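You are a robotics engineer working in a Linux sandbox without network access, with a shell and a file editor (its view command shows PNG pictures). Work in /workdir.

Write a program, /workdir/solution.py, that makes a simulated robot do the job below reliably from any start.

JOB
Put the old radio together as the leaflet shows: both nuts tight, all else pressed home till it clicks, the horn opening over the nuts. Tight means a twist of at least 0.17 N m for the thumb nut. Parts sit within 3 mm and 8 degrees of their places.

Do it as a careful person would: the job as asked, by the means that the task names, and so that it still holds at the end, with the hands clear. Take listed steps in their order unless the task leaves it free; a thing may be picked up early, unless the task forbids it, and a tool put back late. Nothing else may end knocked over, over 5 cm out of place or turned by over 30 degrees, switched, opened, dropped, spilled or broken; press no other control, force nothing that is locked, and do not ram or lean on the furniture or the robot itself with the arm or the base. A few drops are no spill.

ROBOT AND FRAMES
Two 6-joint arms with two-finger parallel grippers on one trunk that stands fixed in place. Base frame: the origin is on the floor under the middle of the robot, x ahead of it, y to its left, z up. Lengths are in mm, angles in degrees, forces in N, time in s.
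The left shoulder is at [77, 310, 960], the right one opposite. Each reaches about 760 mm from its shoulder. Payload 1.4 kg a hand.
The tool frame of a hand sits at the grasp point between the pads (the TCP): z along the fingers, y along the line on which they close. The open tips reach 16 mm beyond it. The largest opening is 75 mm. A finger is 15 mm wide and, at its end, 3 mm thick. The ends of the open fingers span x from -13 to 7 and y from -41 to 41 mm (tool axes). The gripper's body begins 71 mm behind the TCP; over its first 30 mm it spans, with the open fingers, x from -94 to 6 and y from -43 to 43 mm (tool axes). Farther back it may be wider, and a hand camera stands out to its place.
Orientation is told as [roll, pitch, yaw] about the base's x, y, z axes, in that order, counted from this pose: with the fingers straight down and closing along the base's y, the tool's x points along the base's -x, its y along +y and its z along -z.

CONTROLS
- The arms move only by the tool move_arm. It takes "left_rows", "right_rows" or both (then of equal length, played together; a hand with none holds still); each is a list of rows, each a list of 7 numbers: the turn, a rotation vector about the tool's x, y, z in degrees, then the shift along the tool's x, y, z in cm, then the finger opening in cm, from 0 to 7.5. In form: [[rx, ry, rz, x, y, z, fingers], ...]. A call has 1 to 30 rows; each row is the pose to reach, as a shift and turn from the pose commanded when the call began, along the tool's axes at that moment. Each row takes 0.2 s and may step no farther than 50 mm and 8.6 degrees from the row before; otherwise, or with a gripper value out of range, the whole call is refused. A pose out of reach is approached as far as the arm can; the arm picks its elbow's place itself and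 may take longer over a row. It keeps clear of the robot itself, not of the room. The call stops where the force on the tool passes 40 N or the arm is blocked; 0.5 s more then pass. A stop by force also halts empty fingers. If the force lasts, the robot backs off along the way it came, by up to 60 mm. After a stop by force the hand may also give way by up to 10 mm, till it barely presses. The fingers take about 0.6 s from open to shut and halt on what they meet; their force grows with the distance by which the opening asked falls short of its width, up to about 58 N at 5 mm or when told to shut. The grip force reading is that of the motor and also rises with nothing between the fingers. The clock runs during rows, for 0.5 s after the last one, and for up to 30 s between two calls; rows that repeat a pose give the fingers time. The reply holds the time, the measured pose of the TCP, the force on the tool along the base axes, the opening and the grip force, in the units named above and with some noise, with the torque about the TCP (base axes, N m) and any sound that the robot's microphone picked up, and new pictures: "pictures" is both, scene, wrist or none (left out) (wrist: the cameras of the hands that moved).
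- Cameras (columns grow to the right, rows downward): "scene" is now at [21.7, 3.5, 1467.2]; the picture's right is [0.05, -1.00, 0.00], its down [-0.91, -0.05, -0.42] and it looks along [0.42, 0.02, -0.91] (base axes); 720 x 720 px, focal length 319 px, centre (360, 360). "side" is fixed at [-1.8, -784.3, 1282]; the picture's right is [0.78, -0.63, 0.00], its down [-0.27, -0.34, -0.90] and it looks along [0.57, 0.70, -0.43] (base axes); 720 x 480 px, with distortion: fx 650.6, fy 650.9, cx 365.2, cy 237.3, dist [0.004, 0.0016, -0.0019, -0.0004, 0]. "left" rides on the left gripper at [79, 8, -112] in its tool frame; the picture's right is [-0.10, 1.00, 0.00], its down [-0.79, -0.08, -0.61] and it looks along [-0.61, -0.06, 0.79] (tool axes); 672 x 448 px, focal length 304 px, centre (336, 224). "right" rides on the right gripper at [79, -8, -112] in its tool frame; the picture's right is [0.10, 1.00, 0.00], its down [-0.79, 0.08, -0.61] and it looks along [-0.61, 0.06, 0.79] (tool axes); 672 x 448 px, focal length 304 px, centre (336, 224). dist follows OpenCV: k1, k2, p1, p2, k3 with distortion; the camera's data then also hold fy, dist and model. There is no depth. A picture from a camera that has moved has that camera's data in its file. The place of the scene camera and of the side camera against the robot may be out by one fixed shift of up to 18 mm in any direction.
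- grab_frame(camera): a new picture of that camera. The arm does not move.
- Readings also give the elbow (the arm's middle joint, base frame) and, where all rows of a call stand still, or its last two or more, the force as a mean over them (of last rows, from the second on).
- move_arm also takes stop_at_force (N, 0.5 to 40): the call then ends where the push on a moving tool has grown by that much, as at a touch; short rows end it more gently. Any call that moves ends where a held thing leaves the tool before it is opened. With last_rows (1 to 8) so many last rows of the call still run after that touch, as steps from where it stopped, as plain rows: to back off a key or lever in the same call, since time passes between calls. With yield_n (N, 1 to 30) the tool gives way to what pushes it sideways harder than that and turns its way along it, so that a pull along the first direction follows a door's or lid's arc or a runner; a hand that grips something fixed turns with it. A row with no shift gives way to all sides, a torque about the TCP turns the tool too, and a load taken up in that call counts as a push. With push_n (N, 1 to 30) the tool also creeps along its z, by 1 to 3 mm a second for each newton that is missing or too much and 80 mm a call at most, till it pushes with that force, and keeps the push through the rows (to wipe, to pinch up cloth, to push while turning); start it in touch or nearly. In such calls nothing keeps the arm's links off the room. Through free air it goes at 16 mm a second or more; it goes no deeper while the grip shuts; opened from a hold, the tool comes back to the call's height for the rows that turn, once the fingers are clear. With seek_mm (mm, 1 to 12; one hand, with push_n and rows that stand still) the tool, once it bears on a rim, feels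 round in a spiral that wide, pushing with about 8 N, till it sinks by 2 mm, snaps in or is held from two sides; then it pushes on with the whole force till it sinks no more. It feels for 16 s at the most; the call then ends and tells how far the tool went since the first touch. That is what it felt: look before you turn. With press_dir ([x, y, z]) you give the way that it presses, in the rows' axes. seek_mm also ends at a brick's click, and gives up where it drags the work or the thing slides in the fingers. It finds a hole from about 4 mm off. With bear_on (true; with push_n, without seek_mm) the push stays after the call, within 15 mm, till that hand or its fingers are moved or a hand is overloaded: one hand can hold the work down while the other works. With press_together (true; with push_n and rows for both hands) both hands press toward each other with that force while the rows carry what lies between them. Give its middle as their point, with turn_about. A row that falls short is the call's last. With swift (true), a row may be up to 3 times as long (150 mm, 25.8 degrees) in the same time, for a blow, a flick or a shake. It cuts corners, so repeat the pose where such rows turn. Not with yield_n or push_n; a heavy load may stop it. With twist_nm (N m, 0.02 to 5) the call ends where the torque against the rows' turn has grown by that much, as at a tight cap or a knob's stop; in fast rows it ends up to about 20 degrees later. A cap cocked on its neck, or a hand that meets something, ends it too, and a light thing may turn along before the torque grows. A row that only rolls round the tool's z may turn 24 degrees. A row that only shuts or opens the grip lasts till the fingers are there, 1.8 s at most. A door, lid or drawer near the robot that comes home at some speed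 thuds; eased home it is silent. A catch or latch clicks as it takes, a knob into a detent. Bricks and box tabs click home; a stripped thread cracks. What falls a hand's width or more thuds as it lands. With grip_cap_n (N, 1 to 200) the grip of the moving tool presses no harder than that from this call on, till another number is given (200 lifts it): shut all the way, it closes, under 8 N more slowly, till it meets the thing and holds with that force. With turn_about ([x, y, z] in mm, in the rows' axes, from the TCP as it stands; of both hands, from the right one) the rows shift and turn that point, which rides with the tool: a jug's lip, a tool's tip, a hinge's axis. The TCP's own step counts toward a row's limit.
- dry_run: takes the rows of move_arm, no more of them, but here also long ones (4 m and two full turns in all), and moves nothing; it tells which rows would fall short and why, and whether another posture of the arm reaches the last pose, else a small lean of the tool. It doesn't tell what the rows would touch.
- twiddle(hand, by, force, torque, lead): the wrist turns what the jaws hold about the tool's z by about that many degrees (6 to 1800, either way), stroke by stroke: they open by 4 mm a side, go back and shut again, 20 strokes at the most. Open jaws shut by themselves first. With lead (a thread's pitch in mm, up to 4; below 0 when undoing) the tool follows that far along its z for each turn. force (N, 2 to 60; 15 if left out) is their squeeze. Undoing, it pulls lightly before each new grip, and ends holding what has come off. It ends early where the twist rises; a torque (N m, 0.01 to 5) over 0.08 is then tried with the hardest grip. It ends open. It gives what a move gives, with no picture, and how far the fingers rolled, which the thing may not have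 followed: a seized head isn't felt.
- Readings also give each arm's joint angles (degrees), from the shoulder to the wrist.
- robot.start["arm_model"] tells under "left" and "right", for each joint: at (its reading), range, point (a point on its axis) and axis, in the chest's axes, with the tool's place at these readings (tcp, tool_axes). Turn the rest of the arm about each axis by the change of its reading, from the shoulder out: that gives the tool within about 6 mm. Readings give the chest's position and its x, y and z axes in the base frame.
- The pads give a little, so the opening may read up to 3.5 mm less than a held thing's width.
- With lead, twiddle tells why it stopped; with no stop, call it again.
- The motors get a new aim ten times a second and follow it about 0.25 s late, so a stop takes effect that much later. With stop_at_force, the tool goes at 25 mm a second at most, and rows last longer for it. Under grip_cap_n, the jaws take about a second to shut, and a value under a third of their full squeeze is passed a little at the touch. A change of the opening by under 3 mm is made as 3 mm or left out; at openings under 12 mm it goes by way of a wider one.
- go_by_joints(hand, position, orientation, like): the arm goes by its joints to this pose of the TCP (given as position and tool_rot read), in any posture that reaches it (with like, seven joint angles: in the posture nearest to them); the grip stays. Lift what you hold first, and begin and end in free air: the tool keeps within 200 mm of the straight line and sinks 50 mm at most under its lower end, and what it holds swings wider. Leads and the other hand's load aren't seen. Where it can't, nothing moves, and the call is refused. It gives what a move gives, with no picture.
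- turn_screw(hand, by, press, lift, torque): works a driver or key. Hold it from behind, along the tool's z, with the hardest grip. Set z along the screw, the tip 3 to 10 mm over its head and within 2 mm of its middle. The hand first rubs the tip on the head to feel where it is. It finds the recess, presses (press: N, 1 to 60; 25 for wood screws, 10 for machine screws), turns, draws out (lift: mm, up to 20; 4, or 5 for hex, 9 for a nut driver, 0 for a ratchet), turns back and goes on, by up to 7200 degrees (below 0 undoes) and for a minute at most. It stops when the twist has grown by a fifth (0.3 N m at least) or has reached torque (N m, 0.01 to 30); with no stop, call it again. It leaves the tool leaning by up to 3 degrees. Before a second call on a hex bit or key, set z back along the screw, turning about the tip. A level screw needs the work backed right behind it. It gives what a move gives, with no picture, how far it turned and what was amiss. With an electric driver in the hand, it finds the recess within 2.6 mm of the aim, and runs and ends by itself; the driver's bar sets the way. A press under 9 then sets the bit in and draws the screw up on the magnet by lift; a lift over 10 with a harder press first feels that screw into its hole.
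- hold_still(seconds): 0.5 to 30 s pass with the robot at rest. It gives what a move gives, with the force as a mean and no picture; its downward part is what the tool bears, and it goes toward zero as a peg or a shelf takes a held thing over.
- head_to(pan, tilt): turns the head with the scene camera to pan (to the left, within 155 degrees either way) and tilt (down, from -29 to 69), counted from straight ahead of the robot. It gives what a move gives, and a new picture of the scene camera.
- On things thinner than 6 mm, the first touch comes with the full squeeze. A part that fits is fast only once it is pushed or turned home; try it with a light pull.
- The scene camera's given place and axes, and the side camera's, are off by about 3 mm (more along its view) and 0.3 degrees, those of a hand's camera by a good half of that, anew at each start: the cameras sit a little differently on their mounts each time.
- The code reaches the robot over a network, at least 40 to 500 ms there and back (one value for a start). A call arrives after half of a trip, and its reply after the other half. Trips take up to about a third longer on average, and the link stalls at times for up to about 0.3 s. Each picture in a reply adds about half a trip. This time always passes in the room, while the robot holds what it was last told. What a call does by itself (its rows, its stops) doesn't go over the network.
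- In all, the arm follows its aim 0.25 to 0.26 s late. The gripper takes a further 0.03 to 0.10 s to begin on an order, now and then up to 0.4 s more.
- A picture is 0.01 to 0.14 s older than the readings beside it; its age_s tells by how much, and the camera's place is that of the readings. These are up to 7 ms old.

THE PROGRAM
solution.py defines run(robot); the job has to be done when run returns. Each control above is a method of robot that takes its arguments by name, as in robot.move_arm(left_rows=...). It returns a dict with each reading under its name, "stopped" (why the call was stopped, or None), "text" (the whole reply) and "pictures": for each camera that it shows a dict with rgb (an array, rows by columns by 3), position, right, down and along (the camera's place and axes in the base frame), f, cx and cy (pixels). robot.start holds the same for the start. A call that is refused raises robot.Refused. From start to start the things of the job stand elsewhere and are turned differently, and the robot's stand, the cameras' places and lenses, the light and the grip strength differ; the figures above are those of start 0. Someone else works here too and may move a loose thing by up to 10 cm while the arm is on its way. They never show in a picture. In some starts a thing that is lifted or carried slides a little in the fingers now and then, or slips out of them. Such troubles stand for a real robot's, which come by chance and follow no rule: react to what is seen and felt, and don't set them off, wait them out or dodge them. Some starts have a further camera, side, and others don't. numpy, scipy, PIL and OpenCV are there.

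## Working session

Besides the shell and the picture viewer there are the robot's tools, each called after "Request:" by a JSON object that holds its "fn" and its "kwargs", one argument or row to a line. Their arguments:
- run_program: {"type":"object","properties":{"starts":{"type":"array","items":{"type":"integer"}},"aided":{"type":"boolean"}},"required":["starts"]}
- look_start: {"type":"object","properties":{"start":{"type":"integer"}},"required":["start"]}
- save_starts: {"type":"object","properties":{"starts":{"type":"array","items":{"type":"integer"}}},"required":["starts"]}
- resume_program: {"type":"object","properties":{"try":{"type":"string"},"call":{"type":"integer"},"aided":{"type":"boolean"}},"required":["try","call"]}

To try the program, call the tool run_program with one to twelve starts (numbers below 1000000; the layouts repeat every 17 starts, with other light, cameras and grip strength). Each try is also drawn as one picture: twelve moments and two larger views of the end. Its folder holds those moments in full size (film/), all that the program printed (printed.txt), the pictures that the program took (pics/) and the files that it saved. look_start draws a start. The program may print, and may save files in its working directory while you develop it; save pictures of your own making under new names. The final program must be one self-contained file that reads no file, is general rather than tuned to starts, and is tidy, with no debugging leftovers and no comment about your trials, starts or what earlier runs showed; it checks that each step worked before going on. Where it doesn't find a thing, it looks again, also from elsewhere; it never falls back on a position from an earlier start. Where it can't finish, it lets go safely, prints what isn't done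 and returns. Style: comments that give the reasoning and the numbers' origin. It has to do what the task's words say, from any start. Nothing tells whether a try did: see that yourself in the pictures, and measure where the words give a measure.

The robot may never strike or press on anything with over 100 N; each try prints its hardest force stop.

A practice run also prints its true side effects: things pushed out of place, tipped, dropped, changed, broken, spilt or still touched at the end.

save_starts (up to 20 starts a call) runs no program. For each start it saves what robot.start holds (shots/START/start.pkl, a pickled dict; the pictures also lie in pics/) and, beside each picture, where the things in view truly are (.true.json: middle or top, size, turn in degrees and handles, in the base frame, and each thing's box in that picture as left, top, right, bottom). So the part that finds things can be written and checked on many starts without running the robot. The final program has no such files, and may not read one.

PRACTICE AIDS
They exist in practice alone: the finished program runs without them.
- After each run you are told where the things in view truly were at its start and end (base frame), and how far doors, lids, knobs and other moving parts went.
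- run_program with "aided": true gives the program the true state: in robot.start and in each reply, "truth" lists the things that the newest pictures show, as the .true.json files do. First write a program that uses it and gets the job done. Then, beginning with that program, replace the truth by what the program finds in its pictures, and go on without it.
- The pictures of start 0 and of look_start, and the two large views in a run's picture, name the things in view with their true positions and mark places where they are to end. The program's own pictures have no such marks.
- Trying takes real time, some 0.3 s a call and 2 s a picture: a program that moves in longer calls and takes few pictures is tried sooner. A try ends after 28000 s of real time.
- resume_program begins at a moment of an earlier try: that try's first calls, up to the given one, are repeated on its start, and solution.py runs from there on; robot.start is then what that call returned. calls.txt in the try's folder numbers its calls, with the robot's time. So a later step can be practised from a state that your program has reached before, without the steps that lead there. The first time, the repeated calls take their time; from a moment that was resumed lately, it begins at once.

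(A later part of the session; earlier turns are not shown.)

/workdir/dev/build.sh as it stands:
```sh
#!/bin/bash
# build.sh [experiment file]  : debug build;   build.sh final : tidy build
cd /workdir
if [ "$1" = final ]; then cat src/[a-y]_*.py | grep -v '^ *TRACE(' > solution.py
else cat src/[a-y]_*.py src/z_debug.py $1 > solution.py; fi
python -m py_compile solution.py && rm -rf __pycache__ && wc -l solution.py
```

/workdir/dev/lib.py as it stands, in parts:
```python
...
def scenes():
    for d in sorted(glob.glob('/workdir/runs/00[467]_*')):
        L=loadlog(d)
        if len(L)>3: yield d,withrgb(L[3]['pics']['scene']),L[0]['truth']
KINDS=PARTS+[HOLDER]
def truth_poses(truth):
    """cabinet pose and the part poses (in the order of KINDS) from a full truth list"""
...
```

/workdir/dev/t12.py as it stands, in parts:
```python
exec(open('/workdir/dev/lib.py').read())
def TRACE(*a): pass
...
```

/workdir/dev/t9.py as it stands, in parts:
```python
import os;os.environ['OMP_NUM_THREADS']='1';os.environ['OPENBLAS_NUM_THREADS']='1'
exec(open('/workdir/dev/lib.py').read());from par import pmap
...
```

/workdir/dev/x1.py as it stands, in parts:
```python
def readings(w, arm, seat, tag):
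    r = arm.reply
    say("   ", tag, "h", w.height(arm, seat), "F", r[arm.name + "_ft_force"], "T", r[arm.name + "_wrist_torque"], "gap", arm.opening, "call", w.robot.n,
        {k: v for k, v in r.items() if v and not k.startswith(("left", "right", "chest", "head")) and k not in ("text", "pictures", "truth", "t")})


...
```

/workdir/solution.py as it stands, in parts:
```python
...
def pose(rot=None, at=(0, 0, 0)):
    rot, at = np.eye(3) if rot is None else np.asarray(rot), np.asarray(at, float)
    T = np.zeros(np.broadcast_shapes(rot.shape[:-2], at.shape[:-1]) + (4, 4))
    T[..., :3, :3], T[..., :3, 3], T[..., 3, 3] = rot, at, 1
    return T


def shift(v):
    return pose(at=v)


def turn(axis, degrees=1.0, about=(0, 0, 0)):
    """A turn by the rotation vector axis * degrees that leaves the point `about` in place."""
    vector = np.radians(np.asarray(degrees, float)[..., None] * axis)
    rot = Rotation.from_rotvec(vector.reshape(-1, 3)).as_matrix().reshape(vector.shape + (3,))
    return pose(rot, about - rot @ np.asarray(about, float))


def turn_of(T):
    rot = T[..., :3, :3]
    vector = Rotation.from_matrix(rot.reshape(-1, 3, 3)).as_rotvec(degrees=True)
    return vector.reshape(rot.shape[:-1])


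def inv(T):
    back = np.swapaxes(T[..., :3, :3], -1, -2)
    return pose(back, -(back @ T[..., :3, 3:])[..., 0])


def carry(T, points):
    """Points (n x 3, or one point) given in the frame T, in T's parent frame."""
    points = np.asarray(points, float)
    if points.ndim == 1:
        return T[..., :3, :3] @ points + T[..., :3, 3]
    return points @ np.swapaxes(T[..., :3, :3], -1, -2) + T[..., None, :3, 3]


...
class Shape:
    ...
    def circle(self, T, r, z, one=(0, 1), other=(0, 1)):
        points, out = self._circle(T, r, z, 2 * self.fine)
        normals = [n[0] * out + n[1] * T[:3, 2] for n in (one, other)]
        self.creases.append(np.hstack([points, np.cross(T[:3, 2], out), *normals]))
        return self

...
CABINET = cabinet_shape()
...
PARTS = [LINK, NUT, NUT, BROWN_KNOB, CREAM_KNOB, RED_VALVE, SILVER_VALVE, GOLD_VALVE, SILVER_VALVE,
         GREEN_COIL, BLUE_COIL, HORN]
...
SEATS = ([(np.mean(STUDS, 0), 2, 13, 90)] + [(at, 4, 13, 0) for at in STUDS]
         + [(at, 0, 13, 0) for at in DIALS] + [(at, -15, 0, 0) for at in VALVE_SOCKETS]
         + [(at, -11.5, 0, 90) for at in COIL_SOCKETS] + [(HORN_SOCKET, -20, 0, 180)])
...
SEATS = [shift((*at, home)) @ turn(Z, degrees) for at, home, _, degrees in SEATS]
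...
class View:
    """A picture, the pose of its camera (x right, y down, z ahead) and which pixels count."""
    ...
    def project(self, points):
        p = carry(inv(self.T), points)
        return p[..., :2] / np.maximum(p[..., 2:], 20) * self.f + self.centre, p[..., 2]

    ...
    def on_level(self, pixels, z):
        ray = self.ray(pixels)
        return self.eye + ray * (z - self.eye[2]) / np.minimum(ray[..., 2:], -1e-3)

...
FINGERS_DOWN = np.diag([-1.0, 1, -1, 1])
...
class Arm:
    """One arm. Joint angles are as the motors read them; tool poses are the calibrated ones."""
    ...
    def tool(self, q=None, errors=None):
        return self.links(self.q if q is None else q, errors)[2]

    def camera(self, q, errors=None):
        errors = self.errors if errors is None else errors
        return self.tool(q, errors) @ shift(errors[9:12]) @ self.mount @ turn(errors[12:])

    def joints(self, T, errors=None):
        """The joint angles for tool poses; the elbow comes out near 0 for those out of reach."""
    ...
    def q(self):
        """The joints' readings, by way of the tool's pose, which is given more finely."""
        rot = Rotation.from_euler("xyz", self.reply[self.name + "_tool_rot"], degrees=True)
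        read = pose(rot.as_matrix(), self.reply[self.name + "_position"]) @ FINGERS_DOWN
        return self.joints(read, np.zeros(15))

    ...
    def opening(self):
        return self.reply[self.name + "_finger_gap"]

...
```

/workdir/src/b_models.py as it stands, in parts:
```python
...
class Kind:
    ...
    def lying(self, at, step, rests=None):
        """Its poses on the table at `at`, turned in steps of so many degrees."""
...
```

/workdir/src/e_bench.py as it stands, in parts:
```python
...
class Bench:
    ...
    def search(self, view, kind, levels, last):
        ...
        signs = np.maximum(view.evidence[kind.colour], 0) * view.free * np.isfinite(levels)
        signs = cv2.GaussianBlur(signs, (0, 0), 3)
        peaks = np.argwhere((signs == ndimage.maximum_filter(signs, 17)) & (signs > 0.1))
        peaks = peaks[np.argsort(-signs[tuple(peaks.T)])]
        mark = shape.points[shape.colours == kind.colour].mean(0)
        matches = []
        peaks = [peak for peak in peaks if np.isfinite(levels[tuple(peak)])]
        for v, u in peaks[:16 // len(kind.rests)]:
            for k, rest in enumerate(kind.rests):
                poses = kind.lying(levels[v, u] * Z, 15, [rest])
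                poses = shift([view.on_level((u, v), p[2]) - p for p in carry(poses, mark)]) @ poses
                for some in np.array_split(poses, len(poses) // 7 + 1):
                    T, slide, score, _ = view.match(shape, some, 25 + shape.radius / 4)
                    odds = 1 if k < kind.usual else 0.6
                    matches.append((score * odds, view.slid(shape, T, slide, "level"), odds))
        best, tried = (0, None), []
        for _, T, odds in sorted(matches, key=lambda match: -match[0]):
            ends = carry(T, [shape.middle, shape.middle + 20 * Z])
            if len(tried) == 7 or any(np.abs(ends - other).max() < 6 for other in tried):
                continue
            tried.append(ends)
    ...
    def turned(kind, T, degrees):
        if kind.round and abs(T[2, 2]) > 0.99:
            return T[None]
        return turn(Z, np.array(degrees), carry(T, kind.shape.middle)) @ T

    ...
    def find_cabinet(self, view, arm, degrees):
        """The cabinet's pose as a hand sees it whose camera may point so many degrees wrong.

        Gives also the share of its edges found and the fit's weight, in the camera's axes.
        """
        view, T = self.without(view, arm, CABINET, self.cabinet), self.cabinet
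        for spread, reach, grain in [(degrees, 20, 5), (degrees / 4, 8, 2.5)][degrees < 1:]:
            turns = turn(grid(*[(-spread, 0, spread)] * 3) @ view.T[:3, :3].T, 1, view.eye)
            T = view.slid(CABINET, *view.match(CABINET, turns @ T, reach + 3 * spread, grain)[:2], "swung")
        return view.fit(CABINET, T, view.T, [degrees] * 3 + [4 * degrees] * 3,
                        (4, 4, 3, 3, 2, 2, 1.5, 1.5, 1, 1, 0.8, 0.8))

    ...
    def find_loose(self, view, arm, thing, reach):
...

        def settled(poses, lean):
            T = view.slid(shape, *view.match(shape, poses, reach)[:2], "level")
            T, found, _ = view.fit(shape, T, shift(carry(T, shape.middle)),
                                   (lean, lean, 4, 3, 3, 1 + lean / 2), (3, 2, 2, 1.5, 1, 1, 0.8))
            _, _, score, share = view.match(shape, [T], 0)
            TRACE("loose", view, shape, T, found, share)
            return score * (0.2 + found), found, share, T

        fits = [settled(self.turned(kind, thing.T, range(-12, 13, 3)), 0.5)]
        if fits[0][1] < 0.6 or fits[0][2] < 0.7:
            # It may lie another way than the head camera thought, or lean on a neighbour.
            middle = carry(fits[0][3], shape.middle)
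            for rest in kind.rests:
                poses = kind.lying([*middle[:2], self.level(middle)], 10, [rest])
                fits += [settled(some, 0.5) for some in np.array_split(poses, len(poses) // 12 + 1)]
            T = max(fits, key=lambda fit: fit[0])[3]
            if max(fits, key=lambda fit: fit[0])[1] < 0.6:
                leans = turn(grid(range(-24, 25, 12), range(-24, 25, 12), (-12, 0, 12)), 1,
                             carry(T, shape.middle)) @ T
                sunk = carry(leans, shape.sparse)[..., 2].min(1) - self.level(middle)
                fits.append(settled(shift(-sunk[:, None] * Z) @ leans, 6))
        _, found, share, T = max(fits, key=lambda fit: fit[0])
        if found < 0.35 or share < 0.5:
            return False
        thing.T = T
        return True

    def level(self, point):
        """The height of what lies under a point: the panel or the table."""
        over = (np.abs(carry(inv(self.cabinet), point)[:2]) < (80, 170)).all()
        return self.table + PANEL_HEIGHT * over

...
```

```bash
cd /workdir; sed -i 's/(degrees \/ 4, 8, 2.5)\]\[degrees < 1:\]/(degrees \/ 4, 8, 2.5)][int(degrees < 1):]/' src/e_bench.py; dev/build.sh dev/x1.py
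cat > dev/mock.py <<'EOF'
"""crude kinematic stand-in for the robot, to catch slips of the pen: mock.py NN"""
import os,sys,glob,pickle,shutil,time,runpy
os.environ['OMP_NUM_THREADS']='1';os.environ['OPENBLAS_NUM_THREADS']='1'
exec(open('/workdir/dev/lib.py').read())
RGB=np.array([(200,160,110),(205,160,55),(45,42,42),(120,122,125),(190,60,60),(60,125,85),(60,100,170),(120,85,68),(225,215,185),(240,240,240),(70,68,70),(215,178,124)],float)
class Mock:
    class Refused(Exception): pass
    def __init__(s,n):
        d,p,truth=[a for a in scenes() if a[0][-2:]==n][0]
        s.cab,s.T=truth_poses(truth);s.rng=np.random.default_rng(1)
        class R: start=None
        s.arms={h:Arm(R,h) for h in('left','right')};s.q={h:a.parked*[.5,1,1,1,1,1] for h,a in s.arms.items()}
        for a in s.arms.values(): a.errors[:6]=s.rng.normal(0,1.5,6);a.errors[9:12]=s.rng.normal(0,1,3)
        s.gap={h:75. for h in s.arms};s.held={};s.head=View(p).T;s.t=0;s.turned={};s.start=s.reply()
    def reply(s,stopped=None,text=''):
        r=dict(stopped=stopped,text=text,t=s.t,pictures={})
        for h,a in s.arms.items():
            T=a.tool(s.q[h],np.zeros(15))
            r.update({h+'_position':T[:3,3].round(1).tolist(),h+'_tool_rot':Rotation.from_matrix((T@FINGERS_DOWN)[:3,:3]).as_euler('xyz',degrees=True).round(1).tolist(),h+'_finger_gap':s.gap[h],h+'_ft_force':[0,0,0],h+'_wrist_torque':[0,0,0],h+'_grasp_force':0})
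        return r
    def render(s,T,G,f,w,h):
        v=View(dict(rgb=np.zeros((h,w,3),np.uint8),f=f*2,cx=w,cy=h),T);px=np.stack(np.meshgrid(np.arange(2*w),np.arange(2*h)),-1)
        P=v.on_level(px,740);on=(P[...,0]>s.cab[0,3]-245)&(P[...,0]<950)&(np.abs(P[...,1]-s.cab[1,3])<600)
        im=np.where(on[...,None],RGB[0],(130,128,125)).astype(np.uint8);A=[]
        for sh,t in [(CABINET,s.cab)]+[(k.shape,t) for k,t in zip(KINDS,s.T)]:
            face=((carry(inv(t),v.eye)-sh.points)*sh.normals).sum(1)>0;uv,d=v.project(carry(t,sh.points[face]));ok=(d>30)&(uv>0).all(1)&(uv<(2*w,2*h)).all(1)
            A.append(np.c_[uv,d,np.full(len(d),sh.fine),RGB[sh.colours[face]]*(.85+.15*(sh.normals[face]@t[2,:3]))[:,None]][ok])
        A=np.vstack(A);A=A[np.argsort(-A[:,2])]
        for u,vv,d,fi,r,g,b in A.tolist(): cv2.circle(im,(int(u*8),int(vv*8)),int(8*.66*fi*2*f/d),(r,g,b),-1,8,3)
        im=cv2.resize(im,(w,h),interpolation=cv2.INTER_AREA)
        return dict(rgb=im,f=f,cx=w/2,cy=h/2,position=G[:3,3],right=G[:3,0],down=G[:3,1],along=G[:3,2])
    def grab_frame(s,camera):
        if camera=='scene': p=s.render(s.head,s.head,319,720,720)
        else: a=s.arms[camera];p=s.render(a.camera(s.q[camera]),a.camera(s.q[camera],np.zeros(15)),304,672,448)
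        return dict(pictures={camera:p},text='taken',stopped=None)
    def head_to(s,pan,tilt): return dict(s.reply(),pictures=s.grab_frame('scene')['pictures'])
    def hold_still(s,seconds): return s.reply()
    def move_arm(s,left_rows=None,right_rows=None,push_n=None,twist_nm=None,**kw):
        h='left' if left_rows else 'right';rows=np.array(left_rows or right_rows);a=s.arms[h];assert len(rows)<=30 and (rows[:,6]<=7.5).all() and (rows[:,6]>=0).all()
        M=np.concatenate([pose()[None],shift(rows[:,3:6]*10)@turn(rows[:,:3])])
        assert np.linalg.norm(np.diff(M[:,:3,3],axis=0),axis=1).max()<=50 and np.linalg.norm(turn_of(inv(M[:-1])@M[1:]),axis=1).max()<=8.6
        z=np.zeros(15);before=a.tool(s.q[h]);s.q[h]=a.joints(a.tool(s.q[h],z)@M[-1],z);s.t+=.2*len(rows)+.5;g=rows[-1,6]*10;tool=a.tool(s.q[h]);text='';stopped=None
        if h in s.held:
            i,G,w=s.held[h]
            if push_n:
                at=(tool@G)[:3,3];seat=min((carry(s.cab,S[:3,3]) for S in SEATS),key=lambda p:np.linalg.norm((p-at)[:2]))
                s.q[h]=a.joints(shift((seat-at)*(.8,.8,1))@tool);tool=a.tool(s.q[h]);text='sound: a click'
            if twist_nm:
                s.turned[i]=s.turned.get(i,0)-turn_of(tool@inv(before))[2]
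                if s.turned[i]>400: stopped='the twist has grown'
            s.T[i]=tool@G
            if g>w: del s.held[h]
            else: g=w-1
        elif g<s.gap[h]-3:
            for i,k in enumerate(PARTS):
                P=carry(inv(tool)@s.T[i],k.shape.points);P=P[(P[:,2]<16)&(P[:,2]>-20)&(P[:,0]<7)&(P[:,0]>-1-.85*(16-P[:,2]))&(np.abs(P[:,1])<s.gap[h]/2+1)]
                if len(P)>5 and np.ptp(P[:,1])>g:
                    w=np.ptp(P[:,1]);s.held[h]=(i,shift(-(P[:,1].max()+P[:,1].min())/2*Y)@inv(tool)@s.T[i],w);g=w-1;break
        s.gap[h]=g
        return s.reply(stopped,text)
d='/tmp/mock'+sys.argv[1];shutil.rmtree(d,ignore_errors=True);os.makedirs(d);m=Mock(sys.argv[1]);os.chdir(d)
runpy.run_path('/workdir/solution.py')['run'](m)
print('done',m.t)
EOF
time python dev/mock.py 22; cut -c1-220 /tmp/mock22/log.txt | grep -v creep | head -80
```

```text
1722 solution.py
done 117.60000000000008
   6.0 survey #1 cabinet [517.  -85.9 826.4] [ 0.  -0.   0.4] []
   6.8    calibration #2 0.77 4.50 [522.9 -98.5 823.9] z [0.01, 0.01, 1.0]
   6.9    errors left [ 0.5 -0.9  0.4  0.6  0.7  0.4 -7.3  3.9 -0.4  0.1  0.2 -0.1 -0.   0.  -0. ] rms 0.02
   7.7    calibration #3 0.80 1.74 [518.2 -81.9 815.3] z [0.01, 0.0, 1.0]
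   7.7    errors left [  0.6   1.6   0.4  -2.5   1.1   0.4 -18.9   5.   21.6  -1.6   0.3  -0.7   0.3   0.1   0.1] rms 0.76
   8.5    calibration #4 0.64 0.74 [519.4 -76.6 830.2] z [-0.0, -0.01, 1.0]
   9.3    calibration #5 0.55 0.60 [516.2 -81.5 830.3] z [-0.01, -0.02, 1.0]
   9.9    calibration #6 0.74 0.61 [517.9 -85.7 826.3] z [-0.01, -0.0, 1.0]
  10.0    errors left [  0.7   1.8   0.4  -2.5   1.    0.5 -19.1   4.7  23.   -1.3   0.2  -0.6   0.1   0.1   0.1] rms 0.75
  10.6    calibration #7 0.87 0.60 [518.4 -82.7 827.7] z [0.0, -0.0, 1.0]
  10.7    errors left [  0.8   1.1   1.   -2.3   0.9   0.5 -18.1   3.3  20.6  -1.9   0.3   0.7   0.1   0.1   0.1] rms 0.94
  11.4    calibration #8 0.82 0.60 [516.2 -85.2 824.2] z [0.01, 0.0, 1.0]
  11.5    errors left [  0.8   1.2   0.9  -2.4   1.1   0.6 -19.1   2.4  21.   -1.4   0.5   0.3  -0.    0.   -0. ] rms 1.03
  12.1    calibration #9 0.75 0.60 [517.  -84.4 825.2] z [-0.01, -0.0, 1.0]
  12.2    errors left [  0.6   1.3   0.4  -1.9   1.    0.4 -17.8   3.9  19.3  -1.3   0.2   0.    0.1   0.1   0.1] rms 1.07
  12.9    calibration #10 0.80 0.60 [516.9 -85.8 826.6] z [-0.0, 0.0, 1.0]
  12.9    errors left [  0.6   1.3   0.5  -2.    1.    0.4 -17.8   3.8  19.8  -1.1   0.3   0.1   0.    0.1   0.1] rms 1.01
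  13.9    calibration #11 0.55 4.50 [531.2 -97.3 814.8] z [0.01, 0.01, 1.0]
  14.7    calibration #12 0.80 4.50 [532.6 -93.6 810.1] z [0.0, 0.0, 1.0]
  14.8    errors right [ 1.3 -1.7  0.2  1.4  0.3 -0.4 -6.  -1.7  3.4  0.1  0.1 -0.1 -0.   0.  -0. ] rms 0.02
  15.6    calibration #13 0.83 1.62 [519.5 -86.3 817.1] z [0.01, -0.01, 1.0]
  15.7    errors right [  0.7   0.8  -0.8  -0.1   0.1  -1.  -17.9   0.8  17.5   0.2  -1.9  -1.2  -0.2   0.1   0.1] rms 0.47
  16.4    calibration #14 0.71 0.71 [515.7 -87.5 825.2] z [-0.0, -0.01, 1.0]
  16.4    errors right [  1.    0.6   0.6  -1.2  -0.1  -0.7 -15.4  -0.1  23.3   1.6  -1.5  -0.8  -0.3   0.1   0.1] rms 0.43
  17.2    calibration #15 0.82 0.60 [517.3 -84.4 827.2] z [0.0, -0.0, 1.0]
  17.2    errors right [  0.7   0.4   1.1  -1.6  -0.1  -0.8 -16.3   1.9  23.6   1.5  -1.   -0.7  -0.2   0.1   0.1] rms 0.73
  18.0    calibration #16 0.59 0.60 [515.5 -84.6 827.4] z [-0.01, 0.01, 1.0]
  18.8    calibration #17 0.72 0.60 [516.1 -84.9 828.2] z [-0.01, 0.01, 1.0]
  18.8    errors right [  0.6   0.4   1.4  -1.8   0.   -1.  -16.4   2.5  25.8   1.9  -0.9   0.5  -0.3   0.1   0.1] rms 0.88
  19.5    calibration #18 0.67 0.60 [515.5 -84.6 828.7] z [-0.0, 0.0, 1.0]
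  20.2    calibration #19 0.71 0.60 [517.4 -88.2 831.8] z [-0.0, 0.01, 1.0]
  20.3    errors right [  0.6   0.4   1.5  -1.9   0.1  -1.  -16.3   2.3  26.6   2.1  -0.8   1.   -0.4   0.1   0.1] rms 1.50
  21.1    calibration #20 0.89 0.60 [517.5 -84.8 827.9] z [0.0, -0.0, 1.0]
  21.2    errors right [  0.6   0.4   1.4  -1.8   0.1  -1.  -16.5   2.4  26.    2.1  -0.8   1.1  -0.4   0.1   0.1] rms 1.42
  21.2 STATE ready call 42
  21.2 PLAN link R grip 22 at [-0.   4.3 20.7] z [0.0, -0.64, -0.77] cost 4.0 take 2.3 put 1.6 final
  21.7    loose #21 0.66 0.91 [ 418.1 -369.4  763.9] z [-0.02, -0.02, 1.0]
  21.7   take link [ 8.9 -0.9 -9.3] [-0.4 -1.5  0.1]
  21.7 PLAN link R grip 22 at [-0.   4.3 20.7] z [0.0, -0.64, -0.77] cost 3.6 take 1.9 put 1.6 final
  22.2    loose #22 0.67 0.89 [ 418.  -369.4  764.1] z [-0.03, -0.03, 1.0]
  22.2   take link [ 0.1  0.  -0.2] [-0.1 -0.6 -0. ]
  22.6    loose #23 0.70 0.83 [ 417.6 -370.1  763.1] z [-0.04, -0.04, 1.0]
  22.6   gripped right gap 14.9 link 15.80 [1.2 1.3 0.6] [-0.2 -0.1 -0.1]
  23.2    held #24 0.63 [ 478.  -205.4  852.3] z [-0.02, -0.01, 1.0]
  23.2    socket #25 0.76 [514.6 -87.2 825.7] z [0.0, -0.0, 1.0]
  23.2   line up right gap 14.9 [ -4.2  -0.3 -10.7] [-1.5  1.9 -0.8] [ 0.1 -0.1  0.2]
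  23.6    held #26 0.58 [ 474.9 -204.4  843.4] z [0.0, -0.0, 1.0]
  23.7    socket #27 0.72 [514.  -87.5 826.2] z [0.0, -0.0, 1.0]
  23.7   line up right gap 14.9 [-1.2 -1.7 -1.3] [-1.9  2.1 -0.3] [ 0.1 -0.1  0.5]
  24.0    held #28 0.65 [ 473.4 -205.1  841.4] z [0.01, -0.0, 1.0]
  24.1    socket #29 0.73 [514.2 -87.5 826.1] z [0.0, -0.0, 1.0]
  24.1   line up right gap 14.9 [ 0.2 -0.9  0.7] [-1.8  2.2 -0.4] [ 0.2 -0.1  0.3]
  24.1 STATE lined0 call 71
  24.1     lined h [-0.2  0.9 13.3] F [0, 0, 0] T [0, 0, 0] gap 14.935237027677259 call 71 {}
  24.1     pressed 4 h [-1.9  0.7 -0.5] F [0, 0, 0] T [0, 0, 0] gap 14.935237027677259 call 72 {}
  24.1     pressed 10 h [-2.2  0.6 -0.5] F [0, 0, 0] T [0, 0, 0] gap 14.935237027677259 call 73 {}
  24.1     pressed 20 h [-2.3  0.6 -0.5] F [0, 0, 0] T [0, 0, 0] gap 14.935237027677259 call 74 {}
  24.1     pressed 30 h [-2.3  0.6 -0.5] F [0, 0, 0] T [0, 0, 0] gap 14.935237027677259 call 75 {}
  24.5    held #30 0.56 [ 471.2 -205.4  827.5] z [0.01, -0.0, 1.0]
  24.6    socket #31 0.81 [514.6 -87.1 825.9] z [-0.0, -0.0, 1.0]
  24.6     looked h [-2.4  0.6 -0.5] F [0, 0, 0] T [0, 0, 0] gap 14.935237027677259 call 76 {}
  25.0    seated #32 0.51 [ 471.  -205.1  828.1] z [0.03, 0.0, 1.0]
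  25.0    socket #33 0.67 [513.6 -87.6 826.5] z [0.0, -0.0, 1.0]
  25.0   rel [ 1.1  2.3 -0.4] [ 1.4  0.2 -0.8]
  25.1 PLAN brown knob R grip 14 at [ 7.3 -0.  19.6] z [-0.64, 0.0, -0.77] cost 2.3 take 1.0 put 1.3 final
  25.5    loose #34 0.71 0.97 [ 345.  -483.5  764.6] z [0.0, 0.01, 1.0]
  25.5   take brown knob [-6.2 -2.5 -8.2] [-0.  -0.5 -0. ]
  25.6 PLAN brown knob R grip 14 at [ 7.3 -0.  19.6] z [-0.64, 0.0, -0.77] cost 2.1 take 0.8 put 1.3 final
  26.0    loose #35 0.70 0.96 [ 344.9 -483.8  765. ] z [0.01, 0.01, 1.0]
  26.0   take brown knob [ 0.1  0.  -0.4] [ 0.  -0.2  0.1]
  26.3    loose #36 0.57 0.97 [ 344.8 -482.3  763.7] z [0.0, 0.0, 1.0]
  26.3    loose #37 0.62 0.97 [ 344.8 -482.3  763.6] z [0.0, 0.0, 1.0]
  26.3    loose #38 0.89 0.87 [ 344.8 -482.3  766.9] z [-0.01, -0.01, -1.0]
  26.4    loose #39 0.16 0.79 [ 340.7 -481.3  779.6] z [0.85, 0.03, -0.52]
  26.4    loose #40 0.13 0.82 [ 341.5 -487.6  787.2] z [0.1, 0.86, -0.51]
  26.4    loose #41 0.15 0.80 [ 349.4 -487.3  788.7] z [-0.86, -0.08, -0.51]
  26.4    loose #42 0.11 0.82 [ 340.5 -481.3  775.5] z [0.83, -0.1, -0.55]
  26.4 SETBACK the way is out of reach
real	0m32.329s
user	0m30.147s
sys	0m1.742s
```

```bash
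cd /workdir; python - <<'EOF'
s=open('src/e_bench.py').read()
s=s.replace('''        def settled(poses, lean):
''','''        def settled(poses, lean, odds=1.0):
''')
s=s.replace("            return score * (0.2 + found), found, share, T\n","            return odds * score * (0.2 + found), found, share, T\n")
s=s.replace("        if fits[0][1] < 0.6 or fits[0][2] < 0.7:\n","        if reach > 10 and (fits[0][1] < 0.6 or fits[0][2] < 0.7):\n")
s=s.replace('''            for rest in kind.rests:
                poses = kind.lying([*middle[:2], self.level(middle)], 10, [rest])
                fits += [settled(some, 0.5) for some in np.array_split(poses, len(poses) // 12 + 1)]
''','''            for k, rest in enumerate(kind.rests):
                poses = kind.lying([*middle[:2], self.level(middle)], 10, [rest])
                fits += [settled(some, 0.5, 0.9 if k < kind.usual else 0.7)
                         for some in np.array_split(poses, len(poses) // 12 + 1)]
''')
s=s.replace("@ leans, 6))","@ leans, 6, 0.8))")
open('src/e_bench.py','w').write(s)
EOF
dev/build.sh dev/x1.py; python dev/mock.py 22; grep -E "PLAN|SETB|rel" /tmp/mock22/log.txt
```

```text
1723 solution.py
done 272.0000000000003
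  20.5 PLAN link R grip 22 at [-0.   4.3 20.7] z [0.0, -0.64, -0.77] cost 4.0 take 2.3 put 1.6 final
  21.0 PLAN link R grip 22 at [-0.   4.3 20.7] z [0.0, -0.64, -0.77] cost 3.6 take 1.9 put 1.6 final
  24.4   rel [ 1.1  2.3 -0.4] [ 1.4  0.2 -0.8]
  24.5 PLAN brown knob R grip 14 at [ 7.3 -0.  19.6] z [-0.64, 0.0, -0.77] cost 2.3 take 1.0 put 1.3 final
  24.9 PLAN brown knob R grip 14 at [ 7.3 -0.  19.6] z [-0.64, 0.0, -0.77] cost 2.1 take 0.8 put 1.3 final
  29.7   rel [0.8 0.7 1.4] [  0.3   0.1 135.2]
  29.8 PLAN cream knob R grip 12 at [ 0.4 -0.  23.2] z [0.17, -0.0, -0.98] cost 2.2 take 1.0 put 1.3 final
  30.3 PLAN cream knob R grip 12 at [ 0.4 -0.  23.2] z [0.17, -0.0, -0.98] cost 2.2 take 0.9 put 1.3 final
  33.3   rel [-1.6 -1.5  2.4] [ 0.5 -0.8 15.3]
  33.4 PLAN red valve L grip 24 at [ 3.5 -0.  51. ] z [-0.87, 0.0, -0.5] cost 3.0 take 2.0 put 1.0 final
  36.1   rel [-1.   3.7  2.5] [ 1.4 -1.9 90. ]
  36.2 PLAN green coil L grip 133 at [12.   0.8 53.1] z [-0.94, -0.12, -0.32] cost 4.1 take 2.2 put 1.9 final
  36.7 PLAN green coil L grip 133 at [12.   0.8 53.1] z [-0.94, -0.12, -0.32] cost 4.0 take 2.2 put 1.9 final
  39.7   rel [-1.6 -1.8 -1.3] [ 1.2  1.  -0.1]
```

Request:
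{"fn": "run_program", "kwargs": {
  "starts": [5,8],
  "aided": true
}}

```text
start 5: the program ran to its end; ended at 140 s after 70 calls; force stops 0; side effects: none; picture: runs/010_start5/film.png
truly, at the start (base frame, mm): radio cabinet middle [535.0, -90.0, 779.0], turned -90.0 degrees; brass link middle [439.0, -372.0, 749.0], turned 122.0 degrees; thumb nut middle [392.0, -255.0, 748.0], turned 103.0 degrees; thumb nut middle [361.0, -300.0, 748.0], turned 97.0 degrees; radio knob middle [362.0, -489.0, 751.0], turned 42.0 degrees; radio knob middle [463.0, -532.0, 751.0], turned -4.0 degrees; radio valve middle [592.0, 156.0, 757.0], turned 19.0 degrees; radio valve middle [586.0, 292.0, 757.0], turned -124.0 degrees; radio valve middle [376.0, -118.0, 757.0], turned -69.0 degrees; radio valve middle [370.0, 341.0, 757.0], turned -2.0 degrees; tuning coil middle [476.0, 341.0, 748.0], turned -175.0 degrees; tuning coil middle [383.0, 23.0, 748.0], turned -158.0 degrees; speaker horn middle [571.0, -371.0, 841.0], turned -104.0 degrees; coil holder middle [420.0, 195.0, 750.0], turned -90.0 degrees
truly, at the end (base frame, mm): radio cabinet middle [535.0, -90.0, 779.0], turned -90.0 degrees; brass link middle [551.0, -200.0, 813.0], turned 95.0 degrees; thumb nut middle [392.0, -255.0, 748.0], turned 103.0 degrees; thumb nut middle [361.0, -300.0, 748.0], turned 97.0 degrees; radio knob middle [362.0, -489.0, 751.0], turned 42.0 degrees; radio knob middle [463.0, -532.0, 751.0], turned -4.0 degrees; radio valve middle [592.0, 156.0, 757.0], turned 19.0 degrees; radio valve middle [586.0, 292.0, 757.0], turned -124.0 degrees; radio valve middle [376.0, -118.0, 757.0], turned -69.0 degrees; radio valve middle [370.0, 341.0, 757.0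], turned -2.0 degrees; tuning coil middle [476.0, 341.0, 748.0], turned -175.0 degrees; tuning coil middle [383.0, 23.0, 748.0], turned -158.0 degrees; speaker horn middle [572.0, -528.0, 764.0], turned -121.0 degrees

start 8: the program ran to its end; ended at 345 s after 188 calls; force stops 3, the hardest at 40 N; side effects: none; picture: runs/010_start8/film.png
truly, at the start (base frame, mm): radio cabinet middle [535.0, 10.0, 779.0], turned -90.0 degrees; brass link middle [373.0, 14.0, 749.0], turned -174.0 degrees; thumb nut middle [449.0, -330.0, 748.0], turned -177.0 degrees; thumb nut middle [363.0, -156.0, 748.0], turned -176.0 degrees; radio knob middle [352.0, -363.0, 751.0], turned 16.0 degrees; radio knob middle [412.0, -158.0, 751.0], turned 87.0 degrees; radio valve middle [424.0, 437.0, 757.0], turned 133.0 degrees; radio valve middle [395.0, -73.0, 757.0], turned -71.0 degrees; radio valve middle [360.0, 121.0, 757.0], turned -69.0 degrees; radio valve middle [571.0, 430.0, 757.0], turned 7.0 degrees; tuning coil middle [573.0, 311.0, 748.0], turned -90.0 degrees; tuning coil middle [340.0, 267.0, 748.0], turned 82.0 degrees; speaker horn middle [560.0, -384.0, 789.0], turned 158.0 degrees; coil holder middle [420.0, 295.0, 750.0], turned -90.0 degrees; radio leaflet middle [759.0, 261.0, 873.0], turned -90.0 degrees
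truly, at the end (base frame, mm): radio cabinet middle [535.0, 10.0, 779.0], turned -90.0 degrees; brass link middle [493.0, -108.0, 817.0], turned 90.0 degrees; thumb nut middle [449.0, -330.0, 748.0], turned -177.0 degrees; thumb nut middle [363.0, -156.0, 748.0], turned -176.0 degrees; radio knob middle [493.0, 45.0, 816.0], turned 135.0 degrees; radio knob middle [493.0, -20.0, 816.0], turned 117.0 degrees; radio valve middle [601.0, 125.0, 820.0], turned 101.0 degrees; radio valve middle [395.0, -73.0, 757.0], turned -71.0 degrees; radio valve middle [360.0, 121.0, 757.0], turned -69.0 degrees; radio valve middle [571.0, 430.0, 757.0], turned 7.0 degrees; tuning coil middle [493.0, 150.0, 832.0], turned 90.0 degrees; tuning coil middle [340.0, 267.0, 748.0], turned 82.0 degrees; speaker horn middle [560.0, -384.0, 789.0], turned 158.0 degrees; coil holder middle [420.0, 295.0, 750.0], turned -90.0 degrees
```

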